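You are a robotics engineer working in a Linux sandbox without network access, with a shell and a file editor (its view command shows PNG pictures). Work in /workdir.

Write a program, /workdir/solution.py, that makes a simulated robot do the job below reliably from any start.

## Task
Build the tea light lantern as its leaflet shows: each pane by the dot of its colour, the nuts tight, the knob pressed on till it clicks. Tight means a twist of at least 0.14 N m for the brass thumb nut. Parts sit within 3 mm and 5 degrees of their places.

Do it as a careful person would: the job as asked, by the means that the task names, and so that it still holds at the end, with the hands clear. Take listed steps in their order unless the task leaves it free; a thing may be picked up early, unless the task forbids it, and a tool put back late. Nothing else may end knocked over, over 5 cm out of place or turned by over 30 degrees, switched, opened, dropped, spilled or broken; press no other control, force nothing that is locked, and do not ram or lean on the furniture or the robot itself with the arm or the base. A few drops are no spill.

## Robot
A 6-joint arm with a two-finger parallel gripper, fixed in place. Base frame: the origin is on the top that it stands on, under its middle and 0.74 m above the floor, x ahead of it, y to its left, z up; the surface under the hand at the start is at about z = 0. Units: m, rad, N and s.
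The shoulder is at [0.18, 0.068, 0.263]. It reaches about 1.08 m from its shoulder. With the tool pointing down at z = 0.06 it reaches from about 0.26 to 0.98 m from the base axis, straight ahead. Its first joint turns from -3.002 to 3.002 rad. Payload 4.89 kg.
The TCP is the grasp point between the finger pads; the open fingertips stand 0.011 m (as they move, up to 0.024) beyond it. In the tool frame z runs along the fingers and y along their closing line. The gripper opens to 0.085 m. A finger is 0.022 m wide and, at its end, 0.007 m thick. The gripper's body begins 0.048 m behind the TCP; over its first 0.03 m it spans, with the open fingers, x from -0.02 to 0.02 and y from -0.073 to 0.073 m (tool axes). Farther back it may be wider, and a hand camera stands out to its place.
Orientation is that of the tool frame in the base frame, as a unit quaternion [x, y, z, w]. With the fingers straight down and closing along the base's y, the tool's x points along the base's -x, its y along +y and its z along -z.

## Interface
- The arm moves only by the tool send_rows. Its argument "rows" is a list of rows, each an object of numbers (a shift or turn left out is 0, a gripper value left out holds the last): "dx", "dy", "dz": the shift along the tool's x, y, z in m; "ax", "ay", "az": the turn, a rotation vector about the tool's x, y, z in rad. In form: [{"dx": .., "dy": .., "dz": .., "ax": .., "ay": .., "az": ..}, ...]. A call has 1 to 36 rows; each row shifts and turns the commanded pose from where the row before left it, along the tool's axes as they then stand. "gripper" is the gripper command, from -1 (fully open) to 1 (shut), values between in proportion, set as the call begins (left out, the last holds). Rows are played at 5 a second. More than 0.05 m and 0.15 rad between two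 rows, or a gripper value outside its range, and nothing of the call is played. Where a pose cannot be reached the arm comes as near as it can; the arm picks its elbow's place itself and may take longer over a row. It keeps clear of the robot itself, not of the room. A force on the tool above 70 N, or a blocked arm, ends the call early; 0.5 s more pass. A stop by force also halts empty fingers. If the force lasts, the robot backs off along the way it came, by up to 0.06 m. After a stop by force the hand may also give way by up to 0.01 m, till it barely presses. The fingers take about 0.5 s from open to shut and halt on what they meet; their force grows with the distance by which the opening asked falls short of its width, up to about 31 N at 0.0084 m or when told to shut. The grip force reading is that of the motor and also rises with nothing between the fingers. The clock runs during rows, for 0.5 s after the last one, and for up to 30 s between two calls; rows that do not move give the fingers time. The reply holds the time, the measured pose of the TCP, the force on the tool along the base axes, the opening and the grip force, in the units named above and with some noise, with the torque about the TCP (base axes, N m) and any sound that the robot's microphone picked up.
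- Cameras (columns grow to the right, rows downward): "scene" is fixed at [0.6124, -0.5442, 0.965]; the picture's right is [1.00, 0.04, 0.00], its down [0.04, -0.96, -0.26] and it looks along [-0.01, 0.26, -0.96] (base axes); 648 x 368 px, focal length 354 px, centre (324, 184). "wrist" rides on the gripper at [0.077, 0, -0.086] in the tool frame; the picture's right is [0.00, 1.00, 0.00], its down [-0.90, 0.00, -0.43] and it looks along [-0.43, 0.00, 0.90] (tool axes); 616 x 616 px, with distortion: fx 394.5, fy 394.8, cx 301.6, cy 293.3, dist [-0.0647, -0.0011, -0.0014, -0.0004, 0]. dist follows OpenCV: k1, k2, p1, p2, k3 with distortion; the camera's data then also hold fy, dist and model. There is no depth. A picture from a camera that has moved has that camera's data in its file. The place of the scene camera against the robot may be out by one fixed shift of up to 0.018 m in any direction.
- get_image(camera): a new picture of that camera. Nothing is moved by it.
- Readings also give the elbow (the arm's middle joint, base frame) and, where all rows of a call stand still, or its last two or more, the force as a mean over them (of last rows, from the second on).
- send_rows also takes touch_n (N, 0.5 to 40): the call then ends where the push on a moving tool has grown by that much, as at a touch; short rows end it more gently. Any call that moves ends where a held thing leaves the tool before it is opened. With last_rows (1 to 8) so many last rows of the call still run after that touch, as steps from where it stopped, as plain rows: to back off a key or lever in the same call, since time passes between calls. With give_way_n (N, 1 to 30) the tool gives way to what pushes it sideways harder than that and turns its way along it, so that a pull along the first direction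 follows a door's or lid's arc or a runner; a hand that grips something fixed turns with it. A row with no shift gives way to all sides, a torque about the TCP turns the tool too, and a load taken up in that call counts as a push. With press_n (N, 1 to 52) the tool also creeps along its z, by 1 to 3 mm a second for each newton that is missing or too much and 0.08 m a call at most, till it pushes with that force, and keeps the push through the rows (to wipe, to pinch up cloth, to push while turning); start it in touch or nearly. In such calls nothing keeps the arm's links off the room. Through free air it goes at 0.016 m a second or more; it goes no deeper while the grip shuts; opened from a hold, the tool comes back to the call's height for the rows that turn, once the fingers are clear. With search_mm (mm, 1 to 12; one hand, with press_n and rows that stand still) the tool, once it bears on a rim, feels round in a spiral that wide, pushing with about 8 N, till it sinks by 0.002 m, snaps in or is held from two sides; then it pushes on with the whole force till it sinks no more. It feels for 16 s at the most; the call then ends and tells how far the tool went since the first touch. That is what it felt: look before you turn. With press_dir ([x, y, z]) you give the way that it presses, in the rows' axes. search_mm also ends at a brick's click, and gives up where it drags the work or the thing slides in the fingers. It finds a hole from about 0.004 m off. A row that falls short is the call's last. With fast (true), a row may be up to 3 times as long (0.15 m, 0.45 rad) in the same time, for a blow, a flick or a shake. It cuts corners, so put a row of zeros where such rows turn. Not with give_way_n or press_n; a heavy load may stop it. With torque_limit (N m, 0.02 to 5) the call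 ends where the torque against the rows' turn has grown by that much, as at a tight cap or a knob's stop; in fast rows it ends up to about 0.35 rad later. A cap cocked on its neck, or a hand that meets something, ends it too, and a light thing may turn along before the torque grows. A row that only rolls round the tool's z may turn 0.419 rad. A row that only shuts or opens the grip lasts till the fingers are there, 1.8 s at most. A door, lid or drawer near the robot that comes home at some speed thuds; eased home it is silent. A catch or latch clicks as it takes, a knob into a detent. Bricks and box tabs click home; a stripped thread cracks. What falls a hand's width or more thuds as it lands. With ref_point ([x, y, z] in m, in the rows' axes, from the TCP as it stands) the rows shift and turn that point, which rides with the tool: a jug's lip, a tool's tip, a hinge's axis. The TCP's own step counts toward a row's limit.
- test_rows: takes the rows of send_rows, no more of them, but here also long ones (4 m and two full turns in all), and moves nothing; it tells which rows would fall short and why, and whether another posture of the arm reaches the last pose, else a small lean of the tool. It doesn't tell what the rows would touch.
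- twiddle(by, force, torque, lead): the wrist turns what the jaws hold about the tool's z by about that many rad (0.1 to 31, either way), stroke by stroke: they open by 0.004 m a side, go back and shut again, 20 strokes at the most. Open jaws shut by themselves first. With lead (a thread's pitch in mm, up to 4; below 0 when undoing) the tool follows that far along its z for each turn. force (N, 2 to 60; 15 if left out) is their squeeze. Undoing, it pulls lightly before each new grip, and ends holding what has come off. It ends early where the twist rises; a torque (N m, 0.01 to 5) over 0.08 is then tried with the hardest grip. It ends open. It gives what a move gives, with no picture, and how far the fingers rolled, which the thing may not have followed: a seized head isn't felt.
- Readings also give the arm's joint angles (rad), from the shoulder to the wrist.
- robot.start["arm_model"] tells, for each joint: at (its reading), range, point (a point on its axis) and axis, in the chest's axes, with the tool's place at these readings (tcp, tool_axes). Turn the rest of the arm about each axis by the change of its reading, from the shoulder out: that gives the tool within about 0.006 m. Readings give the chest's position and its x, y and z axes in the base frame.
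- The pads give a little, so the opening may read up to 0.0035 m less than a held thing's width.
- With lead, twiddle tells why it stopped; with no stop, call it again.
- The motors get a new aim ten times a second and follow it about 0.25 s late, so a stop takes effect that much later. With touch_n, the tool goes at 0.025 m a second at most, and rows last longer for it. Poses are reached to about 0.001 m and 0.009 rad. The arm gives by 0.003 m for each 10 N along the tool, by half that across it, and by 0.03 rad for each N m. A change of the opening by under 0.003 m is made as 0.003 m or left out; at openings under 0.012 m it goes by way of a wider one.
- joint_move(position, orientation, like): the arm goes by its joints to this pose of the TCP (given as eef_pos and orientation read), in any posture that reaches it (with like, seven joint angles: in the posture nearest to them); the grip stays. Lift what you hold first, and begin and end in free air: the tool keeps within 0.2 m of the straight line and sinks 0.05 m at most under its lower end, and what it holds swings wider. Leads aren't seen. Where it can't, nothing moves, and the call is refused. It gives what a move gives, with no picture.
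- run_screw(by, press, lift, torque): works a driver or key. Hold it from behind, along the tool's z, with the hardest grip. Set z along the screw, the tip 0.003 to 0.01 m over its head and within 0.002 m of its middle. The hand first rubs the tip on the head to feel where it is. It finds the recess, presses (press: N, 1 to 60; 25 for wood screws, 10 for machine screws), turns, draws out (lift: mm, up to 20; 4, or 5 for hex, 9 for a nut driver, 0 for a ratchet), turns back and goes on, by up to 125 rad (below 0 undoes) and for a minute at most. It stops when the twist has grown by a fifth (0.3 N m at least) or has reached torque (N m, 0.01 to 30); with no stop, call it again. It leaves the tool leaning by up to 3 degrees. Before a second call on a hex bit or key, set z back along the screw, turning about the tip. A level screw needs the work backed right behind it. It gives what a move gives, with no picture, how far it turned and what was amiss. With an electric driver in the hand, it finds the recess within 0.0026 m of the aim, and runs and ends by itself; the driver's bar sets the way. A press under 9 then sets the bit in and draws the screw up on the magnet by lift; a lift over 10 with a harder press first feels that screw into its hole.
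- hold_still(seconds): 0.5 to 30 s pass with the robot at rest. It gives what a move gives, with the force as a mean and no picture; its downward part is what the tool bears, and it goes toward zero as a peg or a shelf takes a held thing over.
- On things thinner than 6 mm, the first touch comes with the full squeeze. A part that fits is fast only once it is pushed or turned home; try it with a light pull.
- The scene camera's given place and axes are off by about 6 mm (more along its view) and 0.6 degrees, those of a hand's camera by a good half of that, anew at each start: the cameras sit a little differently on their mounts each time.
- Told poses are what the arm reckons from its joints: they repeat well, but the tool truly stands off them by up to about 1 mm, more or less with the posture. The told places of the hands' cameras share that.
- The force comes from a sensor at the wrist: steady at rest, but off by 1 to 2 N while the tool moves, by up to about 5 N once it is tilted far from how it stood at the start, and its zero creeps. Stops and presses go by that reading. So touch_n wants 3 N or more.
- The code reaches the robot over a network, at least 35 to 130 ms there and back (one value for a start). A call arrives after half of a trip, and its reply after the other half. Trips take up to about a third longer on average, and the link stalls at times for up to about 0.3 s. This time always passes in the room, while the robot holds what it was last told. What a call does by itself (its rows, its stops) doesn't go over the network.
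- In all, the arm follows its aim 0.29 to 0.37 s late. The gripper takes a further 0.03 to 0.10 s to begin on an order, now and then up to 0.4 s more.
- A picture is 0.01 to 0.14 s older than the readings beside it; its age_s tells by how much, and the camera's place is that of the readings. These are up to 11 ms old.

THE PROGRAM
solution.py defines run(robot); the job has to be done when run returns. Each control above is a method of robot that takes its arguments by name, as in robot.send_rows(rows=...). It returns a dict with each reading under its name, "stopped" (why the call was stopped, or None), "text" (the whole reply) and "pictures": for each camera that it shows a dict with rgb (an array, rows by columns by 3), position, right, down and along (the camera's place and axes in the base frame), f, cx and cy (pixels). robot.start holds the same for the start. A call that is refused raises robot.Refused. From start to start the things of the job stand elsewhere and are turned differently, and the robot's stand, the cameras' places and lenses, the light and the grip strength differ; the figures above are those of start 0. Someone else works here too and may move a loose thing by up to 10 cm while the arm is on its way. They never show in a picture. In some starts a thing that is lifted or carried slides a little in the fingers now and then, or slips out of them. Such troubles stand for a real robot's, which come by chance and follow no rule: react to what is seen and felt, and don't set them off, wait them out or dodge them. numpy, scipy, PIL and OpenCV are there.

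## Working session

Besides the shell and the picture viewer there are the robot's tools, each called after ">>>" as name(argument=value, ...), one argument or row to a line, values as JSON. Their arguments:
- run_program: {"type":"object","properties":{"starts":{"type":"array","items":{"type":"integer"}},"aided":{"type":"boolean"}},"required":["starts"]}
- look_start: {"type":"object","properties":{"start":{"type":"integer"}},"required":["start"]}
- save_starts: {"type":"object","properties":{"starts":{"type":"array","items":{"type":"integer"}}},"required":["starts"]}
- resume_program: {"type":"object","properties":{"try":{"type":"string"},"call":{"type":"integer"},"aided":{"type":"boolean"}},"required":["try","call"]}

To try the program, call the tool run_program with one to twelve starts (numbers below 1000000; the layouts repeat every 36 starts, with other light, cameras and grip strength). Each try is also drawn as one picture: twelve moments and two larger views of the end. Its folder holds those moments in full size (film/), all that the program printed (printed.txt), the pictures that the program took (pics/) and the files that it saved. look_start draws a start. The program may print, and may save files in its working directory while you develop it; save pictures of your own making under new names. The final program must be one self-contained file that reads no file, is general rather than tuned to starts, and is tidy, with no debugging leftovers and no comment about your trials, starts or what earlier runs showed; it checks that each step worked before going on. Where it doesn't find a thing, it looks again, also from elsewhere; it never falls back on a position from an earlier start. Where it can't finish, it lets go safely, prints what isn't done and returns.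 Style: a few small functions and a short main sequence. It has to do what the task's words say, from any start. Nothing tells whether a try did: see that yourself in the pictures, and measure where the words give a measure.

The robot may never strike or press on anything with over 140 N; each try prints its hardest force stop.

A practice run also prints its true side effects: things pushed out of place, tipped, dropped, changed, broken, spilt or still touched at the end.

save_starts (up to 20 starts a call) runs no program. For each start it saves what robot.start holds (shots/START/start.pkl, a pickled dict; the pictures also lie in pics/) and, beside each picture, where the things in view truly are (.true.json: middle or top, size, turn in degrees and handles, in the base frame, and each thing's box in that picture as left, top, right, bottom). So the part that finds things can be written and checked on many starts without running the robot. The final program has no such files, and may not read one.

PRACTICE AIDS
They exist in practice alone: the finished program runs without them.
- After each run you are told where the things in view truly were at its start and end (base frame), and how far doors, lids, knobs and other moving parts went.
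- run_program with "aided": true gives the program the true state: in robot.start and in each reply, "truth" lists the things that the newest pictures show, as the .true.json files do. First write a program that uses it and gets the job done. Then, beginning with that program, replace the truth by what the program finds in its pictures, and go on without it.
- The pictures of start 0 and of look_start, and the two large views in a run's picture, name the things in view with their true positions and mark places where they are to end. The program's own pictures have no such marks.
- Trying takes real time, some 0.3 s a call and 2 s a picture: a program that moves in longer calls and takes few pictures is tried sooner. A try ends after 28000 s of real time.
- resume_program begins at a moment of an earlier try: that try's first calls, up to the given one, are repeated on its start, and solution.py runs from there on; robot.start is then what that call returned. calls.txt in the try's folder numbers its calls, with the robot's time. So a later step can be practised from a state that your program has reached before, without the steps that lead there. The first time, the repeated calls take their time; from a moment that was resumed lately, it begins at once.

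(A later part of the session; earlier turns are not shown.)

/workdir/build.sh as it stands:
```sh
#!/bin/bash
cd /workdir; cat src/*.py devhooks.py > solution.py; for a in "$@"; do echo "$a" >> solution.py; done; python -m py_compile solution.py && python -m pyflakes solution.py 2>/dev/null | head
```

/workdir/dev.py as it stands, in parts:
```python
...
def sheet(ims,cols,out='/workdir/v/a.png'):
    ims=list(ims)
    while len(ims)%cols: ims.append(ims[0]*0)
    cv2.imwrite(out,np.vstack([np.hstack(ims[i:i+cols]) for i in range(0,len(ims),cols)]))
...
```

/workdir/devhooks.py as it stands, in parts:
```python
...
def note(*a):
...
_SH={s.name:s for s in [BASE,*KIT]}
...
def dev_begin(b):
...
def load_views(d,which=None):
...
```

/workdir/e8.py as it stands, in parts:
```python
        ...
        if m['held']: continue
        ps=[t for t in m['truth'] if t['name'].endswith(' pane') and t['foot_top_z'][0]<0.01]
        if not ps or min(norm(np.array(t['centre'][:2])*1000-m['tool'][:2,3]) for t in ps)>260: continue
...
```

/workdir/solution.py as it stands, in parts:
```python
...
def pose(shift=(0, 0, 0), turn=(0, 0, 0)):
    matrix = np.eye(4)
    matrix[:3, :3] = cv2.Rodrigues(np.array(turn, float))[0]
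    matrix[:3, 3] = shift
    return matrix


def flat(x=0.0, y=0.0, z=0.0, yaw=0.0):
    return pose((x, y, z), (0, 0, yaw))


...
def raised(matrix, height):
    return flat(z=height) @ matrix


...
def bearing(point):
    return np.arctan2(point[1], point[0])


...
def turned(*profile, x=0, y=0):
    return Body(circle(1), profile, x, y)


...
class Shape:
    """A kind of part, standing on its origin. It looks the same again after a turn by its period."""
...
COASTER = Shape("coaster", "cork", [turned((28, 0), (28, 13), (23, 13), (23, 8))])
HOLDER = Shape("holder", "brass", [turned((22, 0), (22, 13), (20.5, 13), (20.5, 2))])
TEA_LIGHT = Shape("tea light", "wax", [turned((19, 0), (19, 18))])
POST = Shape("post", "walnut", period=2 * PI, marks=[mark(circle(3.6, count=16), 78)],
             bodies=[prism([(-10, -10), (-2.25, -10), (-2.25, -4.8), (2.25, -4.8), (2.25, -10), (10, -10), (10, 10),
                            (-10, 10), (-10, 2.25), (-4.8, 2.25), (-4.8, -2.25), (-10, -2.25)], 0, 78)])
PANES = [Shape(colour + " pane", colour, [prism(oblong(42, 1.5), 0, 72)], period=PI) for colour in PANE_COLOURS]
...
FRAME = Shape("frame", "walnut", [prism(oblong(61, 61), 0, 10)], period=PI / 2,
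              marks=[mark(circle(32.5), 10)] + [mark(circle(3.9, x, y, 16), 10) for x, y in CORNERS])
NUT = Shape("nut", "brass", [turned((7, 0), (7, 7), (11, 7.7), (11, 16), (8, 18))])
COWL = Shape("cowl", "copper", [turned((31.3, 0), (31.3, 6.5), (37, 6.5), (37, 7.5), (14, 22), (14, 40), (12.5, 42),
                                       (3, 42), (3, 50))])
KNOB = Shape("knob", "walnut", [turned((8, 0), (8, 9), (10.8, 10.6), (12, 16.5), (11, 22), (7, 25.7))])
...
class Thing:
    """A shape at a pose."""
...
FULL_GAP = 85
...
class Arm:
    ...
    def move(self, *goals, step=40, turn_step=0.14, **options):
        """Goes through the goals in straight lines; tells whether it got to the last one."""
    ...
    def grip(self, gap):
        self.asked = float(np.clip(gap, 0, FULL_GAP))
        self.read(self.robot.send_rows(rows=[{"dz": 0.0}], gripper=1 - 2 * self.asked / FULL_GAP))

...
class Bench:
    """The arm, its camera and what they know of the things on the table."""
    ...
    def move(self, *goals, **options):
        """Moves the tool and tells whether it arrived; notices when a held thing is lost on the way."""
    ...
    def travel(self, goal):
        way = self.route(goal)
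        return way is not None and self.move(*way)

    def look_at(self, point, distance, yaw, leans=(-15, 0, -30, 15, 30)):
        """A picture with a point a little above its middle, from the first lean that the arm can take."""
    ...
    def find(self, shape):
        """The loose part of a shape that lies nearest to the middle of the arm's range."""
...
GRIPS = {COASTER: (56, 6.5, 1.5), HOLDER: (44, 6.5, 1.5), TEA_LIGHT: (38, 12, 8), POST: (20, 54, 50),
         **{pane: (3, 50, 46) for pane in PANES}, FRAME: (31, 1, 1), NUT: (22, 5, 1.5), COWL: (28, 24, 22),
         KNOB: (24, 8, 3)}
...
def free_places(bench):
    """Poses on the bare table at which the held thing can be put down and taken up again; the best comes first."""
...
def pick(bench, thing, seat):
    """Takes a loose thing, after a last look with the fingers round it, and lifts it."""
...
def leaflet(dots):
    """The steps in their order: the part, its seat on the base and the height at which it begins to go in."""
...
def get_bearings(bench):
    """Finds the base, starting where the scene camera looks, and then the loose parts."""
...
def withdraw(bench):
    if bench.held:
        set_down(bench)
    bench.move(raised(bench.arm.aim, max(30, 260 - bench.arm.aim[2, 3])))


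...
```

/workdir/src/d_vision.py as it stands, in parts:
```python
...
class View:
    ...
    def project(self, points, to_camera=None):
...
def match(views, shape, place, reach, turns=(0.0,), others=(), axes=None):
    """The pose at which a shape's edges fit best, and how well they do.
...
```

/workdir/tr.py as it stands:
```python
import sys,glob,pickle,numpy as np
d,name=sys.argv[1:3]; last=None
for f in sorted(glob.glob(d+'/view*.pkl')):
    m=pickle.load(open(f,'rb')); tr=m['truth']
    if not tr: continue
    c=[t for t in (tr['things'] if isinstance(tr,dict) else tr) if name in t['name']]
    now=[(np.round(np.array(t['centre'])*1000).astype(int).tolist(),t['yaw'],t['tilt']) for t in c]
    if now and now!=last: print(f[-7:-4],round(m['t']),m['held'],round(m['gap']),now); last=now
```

View /workdir/v/a.png

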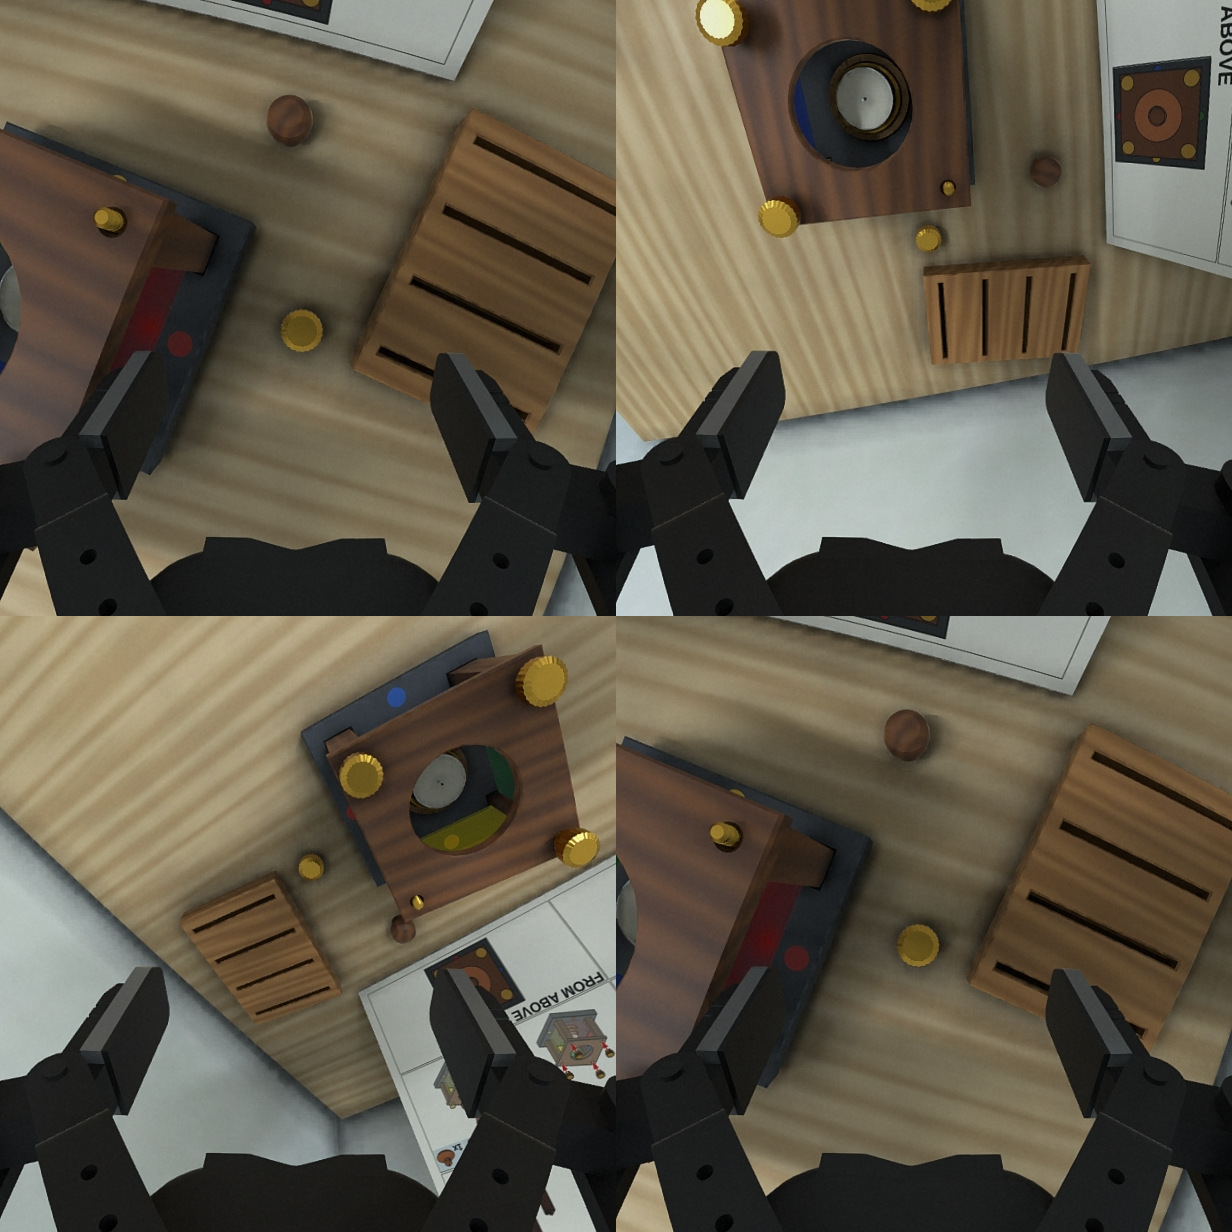

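```bash
cd /workdir && for f in runs/0{16,17,18,19,20}_*/log.txt; do grep -B4 -H "SLIP" $f | grep -E "closed|SLIP|stop|hold moved" | cut -c1-150; done; grep -H SLID runs/020*/log.txt | wc -l; python - <<'E'
import pickle
s=pickle.load(open('/workdir/shots/0/start.pkl','rb'))
print(s['arm_model'])
E
```

```text
runs/020_start11/log.txt- 725   closed 22 17.00 21.50 21.10
runs/020_start11/log.txt- 725   hold moved [0.34 -0.24 -0.04] [-0.07 0.04 -0.00] 0.29
runs/020_start11/log.txt- 730     stop [694.7 -579.5 171.3] gap 16.80 stopped in row 5: the held thing left the tool; the commanded pose is now the me
runs/020_start11/log.txt: 730 SLIP nut at [-59.9 8.06 142.6] 17.00 16.80 0.10
runs/020_start3/log.txt- 888   closed 22 17.00 21.70 17.80
runs/020_start3/log.txt- 888   hold moved [0.13 -0.19 0.01] [-0.38 0.00 -0.00] 0.40
runs/020_start3/log.txt- 894     stop [560.9 -418.4 171.8] gap 16.70 stopped in row 6: the held thing left the tool; the commanded pose is now the mea
runs/020_start3/log.txt: 894 SLIP nut at [-55.0 -34.0 142.9] 17.00 16.70 0.00
runs/020_start33/log.txt-1135   closed 28 23.00 27.90 18.40
runs/020_start33/log.txt-1135   hold moved [-0.10 0.23 -0.00] [0.04 -0.00 -0.00] 0.49
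runs/020_start33/log.txt-1141     stop [675.9 -410.8 192.0] gap 23.10 stopped in row 9: the held thing left the tool; the commanded pose is now the me
runs/020_start33/log.txt:1141 SLIP cowl at [-127.8 -187.2 143.4] 23.00 23.10 0.00
runs/020_start4/log.txt- 673   closed 31 26.00 29.90 21.70
runs/020_start4/log.txt- 673   hold moved [0.03 -0.82 -0.08] [0.00 -0.10 0.29] 0.41
runs/020_start4/log.txt- 678     stop [537.8 -229.2 156.7] gap 24.40 stopped in row 10: the held thing left the tool; the commanded pose is now the me
runs/020_start4/log.txt: 678 SLIP frame at [102.9 -208.5 120.0] 26.00 24.40 0.10
runs/020_start5/log.txt- 369   closed 3 0.00 2.90 18.20
runs/020_start5/log.txt- 369   hold moved [0.00 -0.41 -0.00] [-0.01 -0.00 0.20] 0.49
runs/020_start5/log.txt- 373     stop [271.8 -819.2 206.5] gap 0.00 stopped in row 4: the held thing left the tool; the commanded pose is now the meas
runs/020_start5/log.txt: 373 SLIP red pane at [-10.2 24.4 126.4] 0.00 0.00 18.50
runs/020_start8/log.txt- 106   closed 44 39.00 44.40 20.90
runs/020_start8/log.txt- 106   hold moved [0.05 -0.10 0.00] [-0.09 0.15 -0.00] 0.40
runs/020_start8/log.txt- 107     stop [582.5 -437.7 52.7] gap 39.60 stopped in row 4: the held thing left the tool; the commanded pose is now the meas
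runs/020_start8/log.txt: 107 SLIP holder at [-0.49 0.22 23.9] 39.00 39.60 0.10
3
{'at': [-1.05697, 0.25901, 0.0, 1.75877, 2.01795, 1.57115, -1.05732], 'range': [[-2.96706, 2.96706], [-1.65806, 1.95477], [0.0, 0.0], [0.03491, 2.86234], [-1.15192, 4.76475], [-2.96706, 2.96706], [-3.05433, 3.05433]], 'point': [[0.06, 0.0, 0.0], [0.1802, 0.0678, 0.0], [0.1802, 0.0678, 0.0], [0.1196, -0.0913, 0.4109], [0.2933, -0.3992, 0.2414], [0.4039, -0.3367, 0.2414], [0.4531, -0.4238, 0.1414]], 'axis': [[0.0, 0.0, 1.0], [0.8708, 0.4916, 0.0], [0.0, 0.0, 0.0], [0.8708, 0.4916, 0.0], [-0.8708, -0.4916, 0.0], [-0.4916, 0.8708, -0.0001], [-0.0002, -0.0002, -1.0]], 'slides': [False, False, False, False, False, False, False], 'tcp': [0.4531, -0.4239, -0.0006], 'tool_axes': [[-1.0, -0.0005, 0.0002], [-0.0005, 1.0, -0.0002], [-0.0002, -0.0002, -1.0]]}
```

```bash
cd /workdir && cat e6.py | head -60; cat t2.py; ls runs/019_start0 | grep -v -E "view|show"; ls runs/019_start0/film
```

```text
from dev import *
import dev
dev.note=lambda *a:None
dev.doubt=lambda p,v:0
class FA:
    def can_pass(s,*w): return all(reachable(t) and strain(t)<2.5 for t in w)
class FB(Bench):
    def __init__(s,T):
        s.arm=FA(); s.overview=[]; s.held=None
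        s.lantern=Thing(Lantern(),[t for t in T if t.shape is BASE][0].pose); s.loose=[t for t in T if t.shape is not BASE]
    def route(s,g): return [g] if s.arm.can_pass(g) else None
for k in eval(sys.argv[1]):
    T=truth(k); U=[]
    for t in T:
        if not any(u.shape is t.shape and norm(u.pose[:3,3]-t.pose[:3,3])<5 for u in U): U.append(t)
    if not any(t.shape is BASE for t in U): print(k,'no base'); continue
    b=FB(U); out=[]; t0=time.time()
    for shape,seat,entry in leaflet(dict(red=0,yellow=1,green=2,blue=3)):
        c=[t for t in b.loose if t.shape is shape]
        if c:
            th=min(c,key=lambda thing: abs(norm(thing.pose[:2, 3]) - 600))
            try:
                tool,way=plan_grasp(b,th,seat); P=placings(b,shape,inv(tool)@th.pose,seat); lean=(PI-tilt_of(tool))/DEG
                if lean>1 or not P or P[0][1]: out.append('%s%.0f%s'%(shape.name[:4],lean,'!' if not P else '/%d'%P[0][1] if P[0][1] else ''))
            except Trouble as e: out.append('XX '+shape.name)
            b.loose.remove(th)
        b.lantern.shape.add(shape,raised(seat,-6) if shape is NUT else seat)
    print(k,len(U),' '.join(out),'%.0fs'%(time.time()-t0),flush=True)
def run(robot):
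    b=Bench(robot); _bench[0]=b; b.lantern.pose=flat(536,-245)
    print(robot.test_rows(rows=[{'dz':-0.05}]))
    print(robot.test_rows(rows=[{'dx':-0.9}]))
    b.travel(pointing(heading(-0.66)*480+UP*200,-0.66)); base=b.arm.aim
    for x,y in ((174,-135),(140,-100),(170,-20),(100,-200),(250,-100)):
        bd=bearing((x-60,y))
        for lean in (-18,-30,-42,-54,-66):
            row=[]
            for dy in (-60,-30,0,30,60):
                tool=pointing((x,y,10),bd+dy*DEG,lean*DEG)@flat(z=-22); res=''
                for way in ([raised(tool,140),tool],[tool@flat(z=-150),tool]):
                    t=robot.test_rows(rows=b.arm.rows(way,150,0.7)[:36])['text']
                    ok='would fall short' not in t; res+='Y' if ok else 'n'
                    if not ok and dy==0 and lean in(-42,-54) and x==174: print(x,y,lean,len(b.arm.rows(way,150,0.7)),t[:360].replace('\n',' '))
                f,r,s=posture(tool); wr=norm((tool[:2,3]-WRIST_TO_TCP*tool[:2,2])-(FIRST_AXIS,0))
                row.append('%s w%.0f r%.1f'%(res,wr,r))
            note(x,y,lean,' | '.join(row)[:89])
calls.txt
cp_00.pkl
cp_01.pkl
cp_02.pkl
cp_03.pkl
cp_04.pkl
cp_05.pkl
cp_06.pkl
cp_07.pkl
cp_08.pkl
cp_09.pkl
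cp_10.pkl
cp_11.pkl
cp_12.pkl
cp_13.pkl
cp_14.pkl
cp_15.pkl
cp_16.pkl
cp_17.pkl
cp_18.pkl
film
film.png
log.txt
pics
printed.txt
solution.py
00_0s.png
01_56s.png
02_97s.png
03_159s.png
04_222s.png
05_346s.png
06_481s.png
07_704s.png
08_853s.png
09_1098s.png
10_1330s.png
11_1638s.png
```

View /workdir/runs/019_start0/film.png

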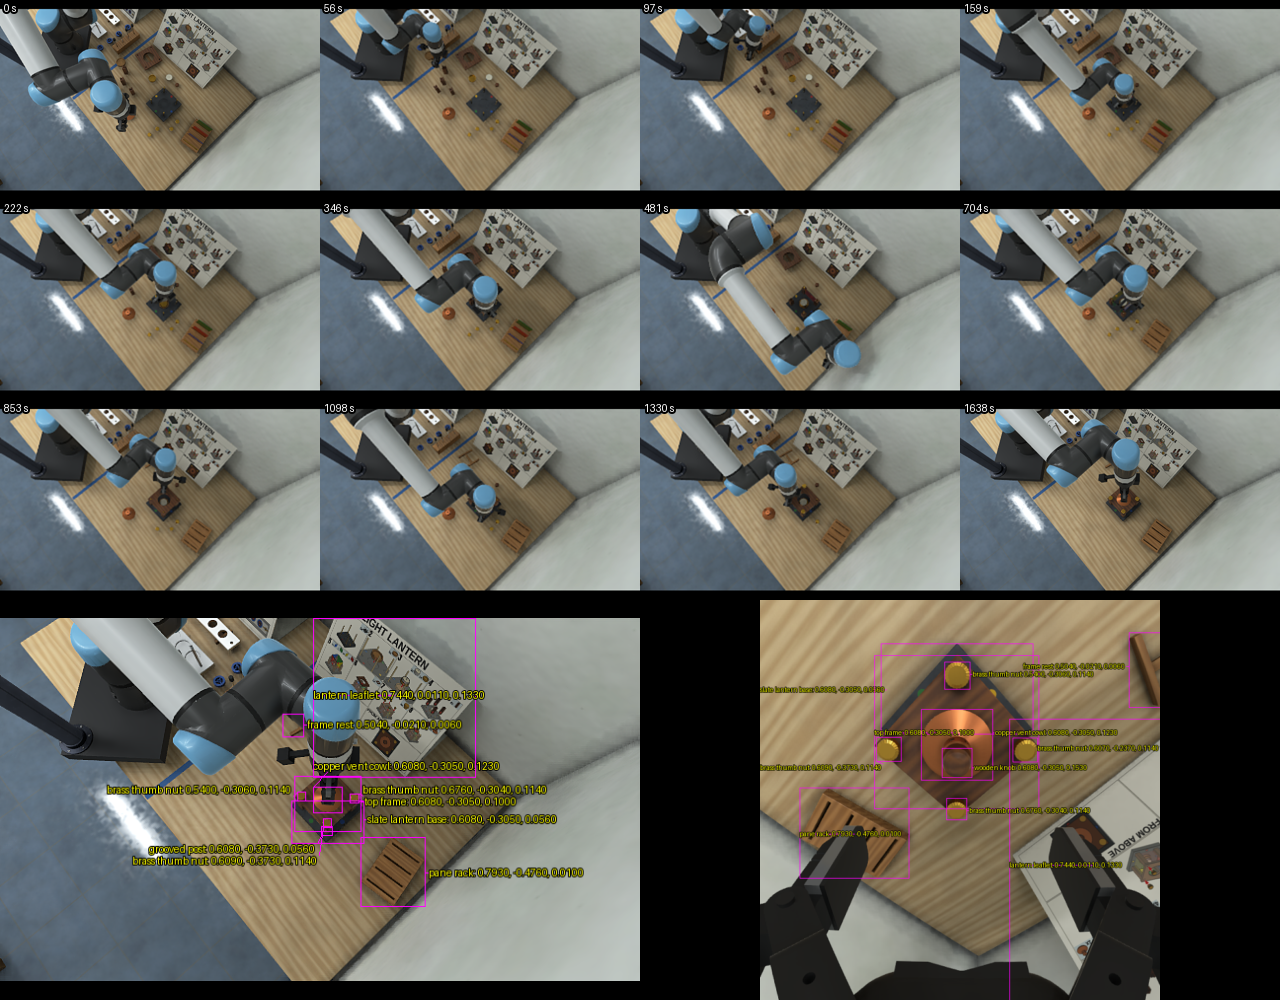

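```bash
cd /workdir && cat > x_drop.py <<'E'


def dev_drop(bench, rng, height=None):
    thing = bench.held
    places = free_places(bench)
    for place in places[rng.integers(0, 4):]:
        tool = raised(place, height or rng.uniform(70, 130)) @ inv(bench.hold)
        tool = tool @ pose(turn=(0, rng.uniform(-0.3, 0.3), 0))
        if bench.travel(tool):
            break
    bench.held = None
    bench.loose.remove(thing)
    bench.arm.grip(GRIPS[thing.shape][0] + 5)
    bench.robot.hold_still(seconds=2)
    bench.arm.grip(FULL_GAP)
    return place


def dev_truths(reply, shape):
    tr = reply["truth"]
    return [t for t in (tr["things"] if isinstance(tr, dict) else tr) if shape.name in t["name"] and (shape is not TEA_LIGHT or "white" in t["name"])]


def run(robot):
    bench = Bench(robot)
    dev_begin(bench)
    get_bearings(bench)
    rng = np.random.default_rng(int(abs(bench.lantern.pose[0, 3]) * 10))
    steps = {s[0]: s for s in leaflet(bench.dots)}
    for shape in [NUT, POST, KNOB, NUT, COASTER, HOLDER, TEA_LIGHT, POST, COWL, PANES[0], NUT, FRAME]:
        try:
            pick(bench, bench.find(shape) if any(t.shape is shape for t in bench.loose) else None or [][0], steps[shape][1])
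            place = dev_drop(bench, rng)
            c = dev_truths(robot.get_image(camera="scene"), shape)
            v = bench.look_at(place[:3, 3], 340, bearing(place[:2, 3]))
            tr = v.meta["truth"]
            c += [t for t in (tr["things"] if isinstance(tr, dict) else tr) if shape.name in t["name"] and (shape is not TEA_LIGHT or "white" in t["name"])]
            t = min(c, key=lambda t: norm(np.array(t["centre"]) * 1000 - place[:3, 3]))
            p = np.array(t["centre"]) * 1000
            vs = [bench.look_at(p, 220, bearing(p) + turn, (lean, -10, -25, 20)) for turn, lean in ((-1.6, 10), (0, -10), (1.2, 10))]
            note("DROP", shape.name, p, "moved", norm(p[:2] - place[:2, 3]), t["yaw"], t["tilt"], t["foot_top_z"], [v.number for v in vs if v])
            bench.loose.append(Thing(Shape("junk", "none", [turned((shape.height / 2 + shape.radius / 2, 0), (shape.height / 2 + shape.radius / 2, 30))]), flat(*p[:2])))
            _SH["junk"] = bench.loose[-1].shape
        except (Trouble, IndexError, ValueError) as trouble:
            note("TROUBLE", shape.name, trouble)
            if not bench.held:
                bench.move(raised(bench.arm.aim, 70))
    withdraw(bench)
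E
cat >> devhooks.py <<'E'
_SH['junk']=Shape('junk','none',[turned((20,0),(20,30))])
E
./build.sh && cat x_drop.py >> solution.py && python -m py_compile solution.py
```

```text
(no output)
```

>>> run_program(
  starts=[0,5,7,8,22],
  aided=true,
)

```text
start 0: the program crashed; ended at 344 s after 275 calls; force stops 0; side effects: none; picture: runs/021_start0/film.png
truly, at the start (base frame, m): slate lantern base middle [0.609, -0.309, 0.056], turned 137.0 degrees; cork coaster middle [0.335, -0.056, 0.007], turned 75.0 degrees; tea light holder middle [0.534, -0.153, 0.007], turned 152.0 degrees; white tea light middle [0.633, -0.145, 0.014], turned -136.0 degrees; grooved post middle [0.375, -0.122, 0.039], turned 179.0 degrees; grooved post middle [0.37, -0.192, 0.039], turned -74.0 degrees; grooved post middle [0.342, -0.241, 0.039], turned -51.0 degrees; grooved post middle [0.427, -0.25, 0.039], turned -60.0 degrees; red pane middle [0.805, -0.458, 0.042], turned -35.0 degrees; yellow pane middle [0.758, -0.527, 0.042], turned -35.0 degrees; green pane middle [0.828, -0.425, 0.042], turned -35.0 degrees; blue pane middle [0.781, -0.494, 0.042], turned -35.0 degrees; top frame middle [0.504, -0.021, 0.017], turned -54.0 degrees; copper vent cowl middle [0.415, -0.372, 0.025], turned -25.0 degrees; brass thumb nut middle [0.539, -0.484, 0.009], turned 177.0 degrees; brass thumb nut middle [0.58, -0.45, 0.009], turned -155.0 degrees
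truly, at the end (base frame, m): slate lantern base middle [0.609, -0.309, 0.056], turned 137.0 degrees; cork coaster middle [0.264, -0.344, 0.007], turned 38.0 degrees; tea light holder middle [0.315, -0.414, 0.007], turned 179.0 degrees; white tea light middle [0.594, -0.102, 0.014], turned -110.0 degrees; grooved post middle [0.375, -0.122, 0.039], turned 179.0 degrees; grooved post middle [0.37, -0.192, 0.039], turned -74.0 degrees; grooved post middle [0.465, -0.291, 0.01], turned -128.0 degrees; grooved post middle [0.486, -0.24, 0.01], turned 21.0 degrees; red pane middle [0.805, -0.458, 0.042], turned -35.0 degrees; yellow pane middle [0.758, -0.527, 0.042], turned -35.0 degrees; green pane middle [0.828, -0.425, 0.042], turned -35.0 degrees; blue pane middle [0.781, -0.494, 0.042], turned -35.0 degrees; top frame middle [0.504, -0.021, 0.017], turned -54.0 degrees; copper vent cowl middle [0.411, -0.373, 0.025], turned -27.0 degrees; brass thumb nut middle [0.477, -0.512, 0.009], turned -140.0 degrees; brass thumb nut middle [0.462, -0.374, 0.009], turned -103.0 degrees
Traceback (most recent call last):
  File "solution.py", line 1441, in run
    place = dev_drop(bench, rng)
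  File "solution.py", line 1424, in dev_drop
    return place
           ^^^^^
UnboundLocalError: cannot access local variable 'place' where it is not associated with a value

start 5: the program crashed; ended at 381 s after 401 calls; force stops 0; side effects: none; picture: runs/021_start5/film.png
truly, at the start (base frame, m): slate lantern base middle [0.215, -0.563, 0.056], turned -91.0 degrees; cork coaster middle [0.244, -0.327, 0.007], turned 174.0 degrees; tea light holder middle [0.057, -0.535, 0.007], turned -62.0 degrees; white tea light middle [0.34, -0.481, 0.014], turned 41.0 degrees; grooved post middle [0.203, -0.395, 0.039], turned -130.0 degrees; grooved post middle [0.107, -0.317, 0.039], turned 86.0 degrees; grooved post middle [0.125, -0.411, 0.039], turned 93.0 degrees; grooved post middle [0.249, -0.214, 0.039], turned -54.0 degrees; red pane middle [0.285, -0.843, 0.042], turned -101.0 degrees; yellow pane middle [0.203, -0.828, 0.042], turned -101.0 degrees; green pane middle [0.324, -0.851, 0.042], turned -101.0 degrees; blue pane middle [0.242, -0.835, 0.042], turned -101.0 degrees; top frame middle [0.357, -0.341, 0.017], turned -86.0 degrees; copper vent cowl middle [0.371, -0.571, 0.025], turned -104.0 degrees; brass thumb nut middle [-0.008, -0.671, 0.009], turned 141.0 degrees; brass thumb nut middle [0.193, -0.683, 0.009], turned -105.0 degrees
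truly, at the end (base frame, m): slate lantern base middle [0.215, -0.563, 0.056], turned -91.0 degrees; cork coaster middle [0.51, -0.317, 0.007], turned -71.0 degrees; tea light holder middle [0.117, -0.704, 0.007], turned -34.0 degrees; white tea light middle [0.071, -0.635, 0.014], turned -10.0 degrees; grooved post middle [0.106, -0.317, 0.039], turned 87.0 degrees; grooved post middle [0.134, -0.336, 0.01], turned 7.0 degrees; red pane middle [0.291, -0.844, 0.042], turned -101.0 degrees; yellow pane middle [0.213, -0.829, 0.042], turned -101.0 degrees; green pane middle [0.325, -0.851, 0.042], turned -101.0 degrees; blue pane middle [0.252, -0.837, 0.042], turned -101.0 degrees; top frame middle [0.357, -0.341, 0.017], turned -86.0 degrees; copper vent cowl middle [0.047, -0.416, 0.025], turned -128.0 degrees; brass thumb nut middle [-0.008, -0.67, 0.009], turned 150.0 degrees; brass thumb nut middle [0.231, -0.703, 0.009], turned -106.0 degrees; brass thumb nut middle [0.278, -0.708, 0.009], turned 129.0 degrees; brass thumb nut middle [0.363, -0.737, 0.009], turned -16.0 degrees
Traceback (most recent call last):
  File "solution.py", line 1444, in run
    tr = v.meta["truth"]
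         ^^^^^^
AttributeError: 'NoneType' object has no attribute 'meta'

start 7: the program crashed; ended at 385 s after 325 calls; force stops 0; side effects: none; picture: runs/021_start7/film.png
truly, at the start (base frame, m): slate lantern base middle [0.667, -0.357, 0.056], turned -53.0 degrees; cork coaster middle [0.374, -0.38, 0.007], turned 46.0 degrees; tea light holder middle [0.473, -0.426, 0.007], turned -161.0 degrees; white tea light middle [0.677, -0.151, 0.014], turned 157.0 degrees; grooved post middle [0.552, -0.267, 0.039], turned 173.0 degrees; grooved post middle [0.489, -0.012, 0.039], turned -32.0 degrees; grooved post middle [0.535, -0.184, 0.039], turned -148.0 degrees; grooved post middle [0.402, -0.174, 0.039], turned -140.0 degrees; red pane middle [0.97, -0.463, 0.042], turned -43.0 degrees; yellow pane middle [0.913, -0.524, 0.042], turned -43.0 degrees; green pane middle [0.998, -0.434, 0.042], turned -43.0 degrees; blue pane middle [0.94, -0.495, 0.042], turned -43.0 degrees; top frame middle [0.578, -0.091, 0.017], turned -45.0 degrees; copper vent cowl middle [0.761, -0.238, 0.025], turned -45.0 degrees; brass thumb nut middle [0.771, -0.512, 0.009], turned 30.0 degrees; brass thumb nut middle [0.775, -0.443, 0.009], turned -60.0 degrees
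truly, at the end (base frame, m): slate lantern base middle [0.667, -0.357, 0.056], turned -53.0 degrees; cork coaster middle [0.326, -0.309, 0.007], turned 71.0 degrees; tea light holder middle [0.477, -0.533, 0.007], turned -133.0 degrees; white tea light middle [0.373, -0.463, 0.014], turned 116.0 degrees; grooved post middle [0.534, -0.343, 0.01], turned -131.0 degrees; grooved post middle [0.489, -0.012, 0.039], turned -32.0 degrees; grooved post middle [0.601, -0.212, 0.01], turned -112.0 degrees; grooved post middle [0.402, -0.173, 0.039], turned -138.0 degrees; red pane middle [0.971, -0.461, 0.042], turned -44.0 degrees; yellow pane middle [0.918, -0.517, 0.042], turned -44.0 degrees; green pane middle [1.0, -0.433, 0.042], turned -45.0 degrees; blue pane middle [0.944, -0.49, 0.042], turned -44.0 degrees; top frame middle [0.578, -0.091, 0.017], turned -45.0 degrees; copper vent cowl middle [0.242, -0.357, 0.025], turned -102.0 degrees; brass thumb nut middle [0.771, -0.512, 0.009], turned 30.0 degrees; brass thumb nut middle [0.775, -0.443, 0.009], turned -60.0 degrees
Traceback (most recent call last):
  File "solution.py", line 1441, in run
    place = dev_drop(bench, rng)
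  File "solution.py", line 1424, in dev_drop
    return place
           ^^^^^
UnboundLocalError: cannot access local variable 'place' where it is not associated with a value

start 8: the program crashed; ended at 459 s after 354 calls; force stops 0; side effects: none; picture: runs/021_start8/film.png
truly, at the start (base frame, m): slate lantern base middle [0.629, -0.255, 0.056], turned -45.0 degrees; cork coaster middle [0.377, -0.299, 0.007], turned -100.0 degrees; tea light holder middle [0.583, -0.439, 0.007], turned -97.0 degrees; white tea light middle [0.618, -0.065, 0.014], turned -121.0 degrees; grooved post middle [0.561, -0.126, 0.039], turned -30.0 degrees; grooved post middle [0.524, -0.099, 0.039], turned 99.0 degrees; grooved post middle [0.468, -0.061, 0.039], turned -103.0 degrees; grooved post middle [0.403, -0.162, 0.039], turned 153.0 degrees; red pane middle [0.85, -0.418, 0.042], turned -51.0 degrees; yellow pane middle [0.785, -0.47, 0.042], turned -51.0 degrees; green pane middle [0.882, -0.393, 0.042], turned -51.0 degrees; blue pane middle [0.816, -0.445, 0.042], turned -51.0 degrees; top frame middle [0.525, 0.037, 0.017], turned -50.0 degrees; copper vent cowl middle [0.715, -0.148, 0.025], turned -38.0 degrees; brass thumb nut middle [0.687, -0.414, 0.009], turned 131.0 degrees; brass thumb nut middle [0.732, -0.371, 0.009], turned 102.0 degrees
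truly, at the end (base frame, m): 
Traceback (most recent call last):
  File "solution.py", line 1441, in run
    place = dev_drop(bench, rng)
  File "solution.py", line 1424, in dev_drop
    return place
           ^^^^^
UnboundLocalError: cannot access local variable 'place' where it is not associated with a value

start 22: the program ran to its end; ended at 472 s after 380 calls; force stops 0; side effects: none; picture: runs/021_start22/film.png
truly, at the start (base frame, m): slate lantern base middle [0.634, -0.297, 0.056], turned 43.0 degrees; cork coaster middle [0.461, -0.31, 0.007], turned 65.0 degrees; tea light holder middle [0.275, -0.075, 0.007], turned 139.0 degrees; white tea light middle [0.571, -0.14, 0.014], turned 64.0 degrees; grooved post middle [0.374, -0.207, 0.039], turned 28.0 degrees; grooved post middle [0.55, -0.23, 0.039], turned 4.0 degrees; grooved post middle [0.456, -0.077, 0.039], turned 75.0 degrees; grooved post middle [0.423, -0.23, 0.039], turned 178.0 degrees; red pane middle [0.84, -0.424, 0.042], turned -43.0 degrees; yellow pane middle [0.783, -0.486, 0.042], turned -43.0 degrees; green pane middle [0.867, -0.395, 0.042], turned -43.0 degrees; blue pane middle [0.811, -0.457, 0.042], turned -43.0 degrees; top frame middle [0.553, 0.009, 0.017], turned -53.0 degrees; copper vent cowl middle [0.736, -0.186, 0.025], turned 129.0 degrees; brass thumb nut middle [0.499, -0.443, 0.009], turned 3.0 degrees; brass thumb nut middle [0.67, -0.417, 0.009], turned -43.0 degrees
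truly, at the end (base frame, m): slate lantern base middle [0.634, -0.297, 0.056], turned 43.0 degrees; cork coaster middle [0.365, -0.367, 0.007], turned 82.0 degrees; tea light holder middle [0.286, -0.353, 0.007], turned -101.0 degrees; white tea light middle [0.521, -0.184, 0.014], turned 33.0 degrees; grooved post middle [0.416, -0.171, 0.01], turned 129.0 degrees; grooved post middle [0.639, -0.121, 0.039], turned 76.0 degrees; grooved post middle [0.456, -0.077, 0.039], turned 75.0 degrees; grooved post middle [0.4, -0.042, 0.01], turned -170.0 degrees; red pane middle [0.607, -0.674, 0.036], turned 132.0 degrees; top frame middle [0.365, -0.193, 0.019], turned -22.0 degrees; copper vent cowl middle [0.74, -0.123, 0.025], turned 129.0 degrees; brass thumb nut middle [0.51, -0.415, 0.01], turned 56.0 degrees; brass thumb nut middle [0.535, -0.422, 0.01], turned 118.0 degrees; brass thumb nut middle [0.389, -0.426, 0.009], turned 174.0 degrees; brass thumb nut middle [0.851, -0.269, 0.009], turned -65.0 degrees; wooden knob middle [0.62, -0.512, 0.011], turned 31.0 degrees
```

```bash
cd /workdir; grep -H -E "DROP|TROUBLE|SLIP" runs/021_*/log.txt | cut -c10-170
```

```text
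start0/log.txt:  83 DROP nut [477.0 -512.0 9.00] moved 0.93 -140.00 0 (0.00 0.02) (17 18 19)
start0/log.txt: 120 DROP post [486.0 -240.0 10.0] moved 62.63 21.00 90 (0.00 0.02) (24 25 26)
start0/log.txt: 133 TROUBLE knob the knob has gone from its place
start0/log.txt: 171 DROP nut [462.0 -374.0 9.00] moved 56.01 -103.00 180 (0.00 0.02) (33 34 35)
start0/log.txt: 209 DROP coaster [264.0 -344.0 7.00] moved 8.74 38.00 0 (0.00 0.01) (40 41 42)
start0/log.txt: 246 DROP holder [315.0 -414.0 7.00] moved 4.81 179.00 0 (0.00 0.01) (47 48 49)
start0/log.txt: 284 DROP tea light [594.0 -102.0 14.0] moved 2.72 -110.00 0 (0.00 0.03) (54 55 56)
start0/log.txt: 324 DROP post [465.0 -291.0 10.0] moved 92.61 -128.00 90 (0.00 0.02) (61 62 63)
start22/log.txt:  83 DROP nut [510.0 -415.0 10.0] moved 67.56 56.00 69 (-0.01 0.03) (17 18 19)
start22/log.txt: 121 DROP post [639.0 -121.0 39.0] moved 0.49 76.00 0 (0.00 0.08) (24 25 26)
start22/log.txt: 149 TROUBLE knob min() iterable argument is empty
start22/log.txt: 189 DROP nut [535.0 -422.0 10.0] moved 65.62 118.00 71 (-0.01 0.03) (35 36 37)
start22/log.txt: 226 DROP coaster [365.0 -367.0 7.00] moved 7.40 82.00 0 (0.00 0.01) (42 43 44)
start22/log.txt: 270 DROP holder [286.0 -353.0 7.00] moved 4.43 -101.00 0 (0.00 0.01) (49 50 51)
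start22/log.txt: 307 DROP tea light [521.0 -184.0 14.0] moved 2.73 33.00 0 (0.00 0.03) (56 57 58)
start22/log.txt: 342 DROP post [400.0 -42.0 10.0] moved 53.37 -170.00 90 (0.00 0.02) (63 64 65)
start22/log.txt: 348 TROUBLE cowl the cowl has gone from its place
start22/log.txt: 388 DROP red pane [607.0 -674.0 36.0] moved 182.04 132.00 180 (0.00 0.07) (71 72 73)
start22/log.txt: 431 DROP nut [389.0 -426.0 9.00] moved 73.24 174.00 0 (0.00 0.02) (78 79 80)
start22/log.txt: 470 DROP frame [365.0 -193.0 19.0] moved 43.11 -22.00 10 (0.00 0.04) (85 86 87)
start5/log.txt:  64 SLIP nut at [-0.26 0.05 24.6] 17.00 16.00 0.00
start5/log.txt:  64 TROUBLE nut the nut slipped out of the fingers
start5/log.txt:  82 SLIP post at [-74.1 -133.9 133.1] 15.00 14.00 0.10
start5/log.txt:  82 TROUBLE post the post slipped out of the fingers
start5/log.txt: 113 TROUBLE knob min() iterable argument is empty
start5/log.txt: 152 DROP nut [-8.00 -670.0 9.00] moved 83.88 150.00 0 (0.00 0.02) (27 28 29)
start5/log.txt: 193 DROP coaster [510.0 -317.0 7.00] moved 1.30 -71.00 0 (0.00 0.01) (34 35 36)
start5/log.txt: 232 DROP holder [117.0 -704.0 7.00] moved 11.44 -34.00 0 (0.00 0.01) (41 42 43)
start5/log.txt: 274 DROP tea light [71.0 -635.0 14.0] moved 11.08 -10.00 0 (0.00 0.03) (48 49 50)
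start5/log.txt: 312 DROP post [134.0 -336.0 10.0] moved 40.29 7.00 90 (0.00 0.02) (55 56 57)
start5/log.txt: 352 DROP cowl [47.0 -416.0 25.0] moved 6.35 -128.00 0 (0.00 0.05) (62 63 64)
start7/log.txt:  81 DROP nut [472.0 -463.0 10.0] moved 86.40 105.00 69 (-0.01 0.03) (17 18 19)
start7/log.txt: 115 DROP post [534.0 -343.0 10.0] moved 62.24 -131.00 90 (0.00 0.02) (24 25 26)
start7/log.txt: 140 TROUBLE knob min() iterable argument is empty
start7/log.txt: 177 DROP nut [448.0 -270.0 9.00] moved 1.97 88.00 0 (0.00 0.02) (35 36 37)
start7/log.txt: 213 DROP coaster [326.0 -309.0 7.00] moved 7.69 71.00 0 (0.00 0.01) (42 43 44)
start7/log.txt: 248 DROP holder [477.0 -533.0 7.00] moved 9.74 -133.00 0 (0.00 0.01) (49 50 51)
start7/log.txt: 287 DROP tea light [373.0 -463.0 14.0] moved 5.48 116.00 0 (0.00 0.03) (56 57 58)
start7/log.txt: 320 DROP post [601.0 -212.0 10.0] moved 37.74 -112.00 90 (0.00 0.02) (63 64 65)
start7/log.txt: 358 DROP cowl [242.0 -357.0 25.0] moved 20.08 -102.00 0 (0.00 0.05) (70 71 72)
start8/log.txt:  77 TROUBLE nut min() iterable argument is empty
start8/log.txt: 114 DROP post [473.0 -192.0 39.0] moved 14.52 -24.00 0 (0.00 0.08) (21 22 23)
start8/log.txt: 142 TROUBLE knob min() iterable argument is empty
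start8/log.txt: 182 DROP nut [470.0 -310.0 9.00] moved 61.98 -37.00 180 (0.00 0.02) (32 33 34)
start8/log.txt: 198 TROUBLE coaster the coaster has gone from its place
start8/log.txt: 238 DROP holder [473.0 -429.0 7.00] moved 11.48 -79.00 0 (0.00 0.01) (41 42 43)
start8/log.txt: 278 DROP tea light [223.0 -298.0 -16.0] moved 77.68 -69.00 180 (-0.03 -0.00) (48 49 50)
start8/log.txt: 305 TROUBLE post min() iterable argument is empty
start8/log.txt: 347 DROP cowl [512.0 -514.0 25.0] moved 1.77 -69.00 0 (0.00 0.05) (59 60 61)
start8/log.txt: 389 DROP red pane [318.0 -338.0 15.0] moved 86.46 -24.00 90 (0.01 0.02) (66 67 68)
start8/log.txt: 437 DROP nut [594.0 -428.0 10.0] moved 86.51 -90.00 71 (-0.01 0.03) (73 74 75)
```

```bash
cd /workdir && cat > e14.py <<'E'
from dev import *
import re
def drops():
    out=[]
    for f in sorted(glob.glob('runs/021_*/log.txt')):
        for l in open(f):
            m=re.match(r'\s*\d+ DROP (.*) \[(.*)\] moved \S+ (\S+) (\S+) \(.*\) \((.*)\)',l)
            if m: out.append((os.path.dirname(f),m[1],np.array(m[2].split(),float),float(m[3]),float(m[4]),[int(x) for x in m[5].split()]))
    return out
def crop(v,p,r,size=200):
    c=v.project(p[None])[0]; h=int(r*395/norm(v.pose[:3,3]-p)); lo=np.clip(c-h,0,616-2*h).astype(int)
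    return cv2.resize(v.rgb[lo[1]:lo[1]+2*h,lo[0]:lo[0]+2*h,::-1],(size,size),interpolation=cv2.INTER_CUBIC)
if __name__=='__main__':
    ims=[]
    for d,n,p,yaw,tilt,ks in drops():
        if n in sys.argv[1].split(','):
            for v in load_views(d,ks):
                im=crop(v,p,float(sys.argv[2])); cv2.putText(im,'%s %s %d'%(d[-7:],n,tilt),(2,12),0,.4,(0,255,0)); ims.append(im)
    sheet(ims,6)
E
python e14.py nut 24
```

```text
(no output)
```

View /workdir/v/a.png

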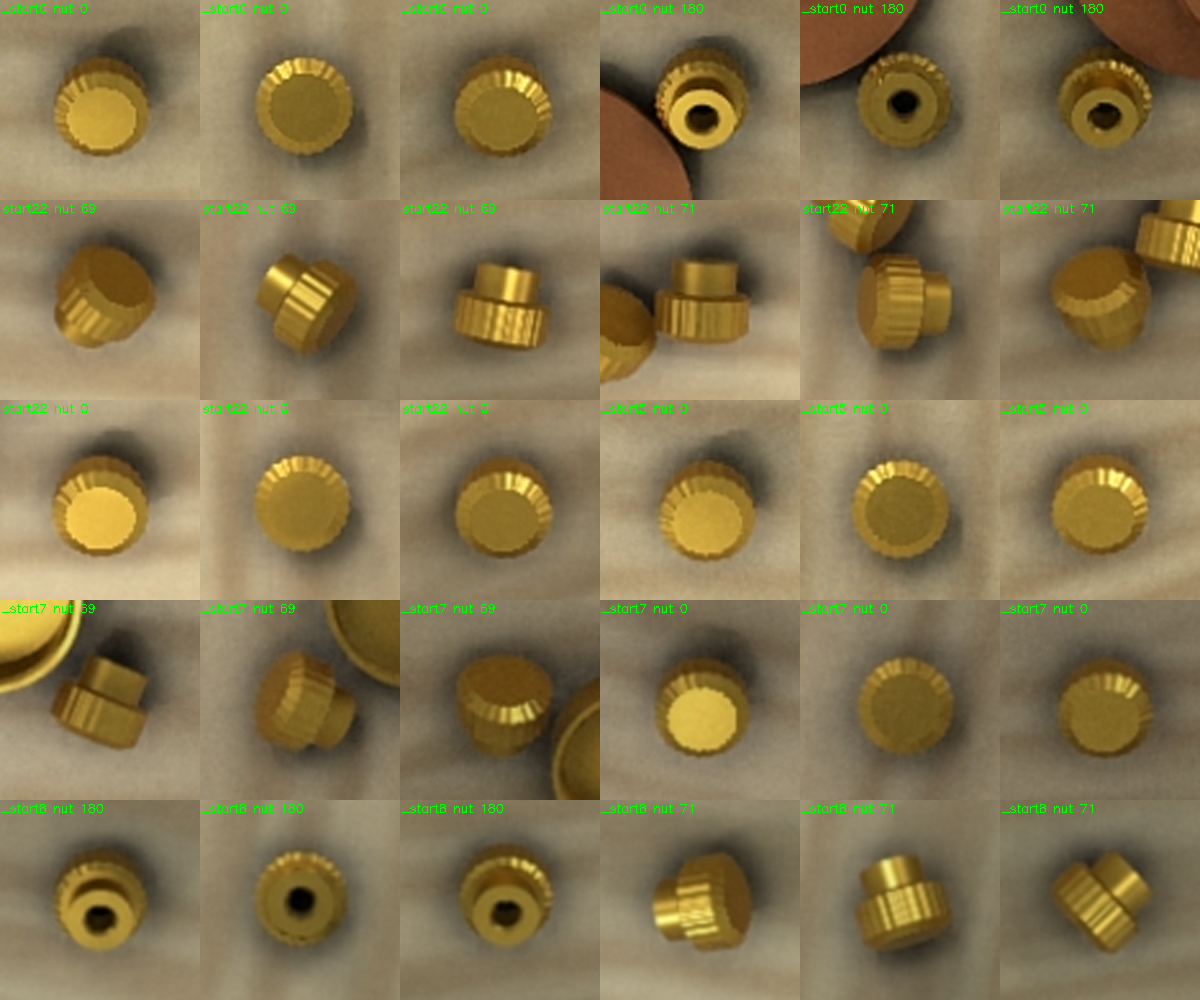

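```bash
cd /workdir && python e14.py "post,red pane,frame" 75; python - <<'E'
import pickle,glob
for d in sorted(glob.glob('/workdir/runs/021_*')):
    print(d)
    import subprocess
    print(subprocess.run(['python','/workdir/tr.py',d,'knob'],capture_output=True,text=True).stdout)
E
tail -5 runs/021_start8/log.txt
```

```text
/workdir/runs/021_start0
038 186 None 56 [([724, -148, 13], -39.0, 0)]

/workdir/runs/021_start22
048 260 None 85 [([620, -512, 11], 31.0, 72)]

/workdir/runs/021_start5

/workdir/runs/021_start7
020 84 None 85 [([830, -268, 13], -37.0, 0)]
032 153 None 40 [([280, -85, 11], -148.0, 73)]

/workdir/runs/021_start8
049 275 None 85 [([544, -290, 12], 140.0, 86)]

 437 grasp frame [552.8 1.10 36.8] cost 1.68 rank 0 posture [-0.27 -0.97 437.4] lean 0.00 way 3
 442   see frame [0.80 0.11 0.00] [0.00 0.00 -0.21] 0.63 1.00
 450   see frame [-0.17 -0.34 0.00] [0.00 0.00 -0.66] 0.46 0.69
 452   closed 31 26.00 28.50 17.00
 452   hold moved [0.38 1.04 -0.29] [0.37 -0.00 0.35] 0.42
```

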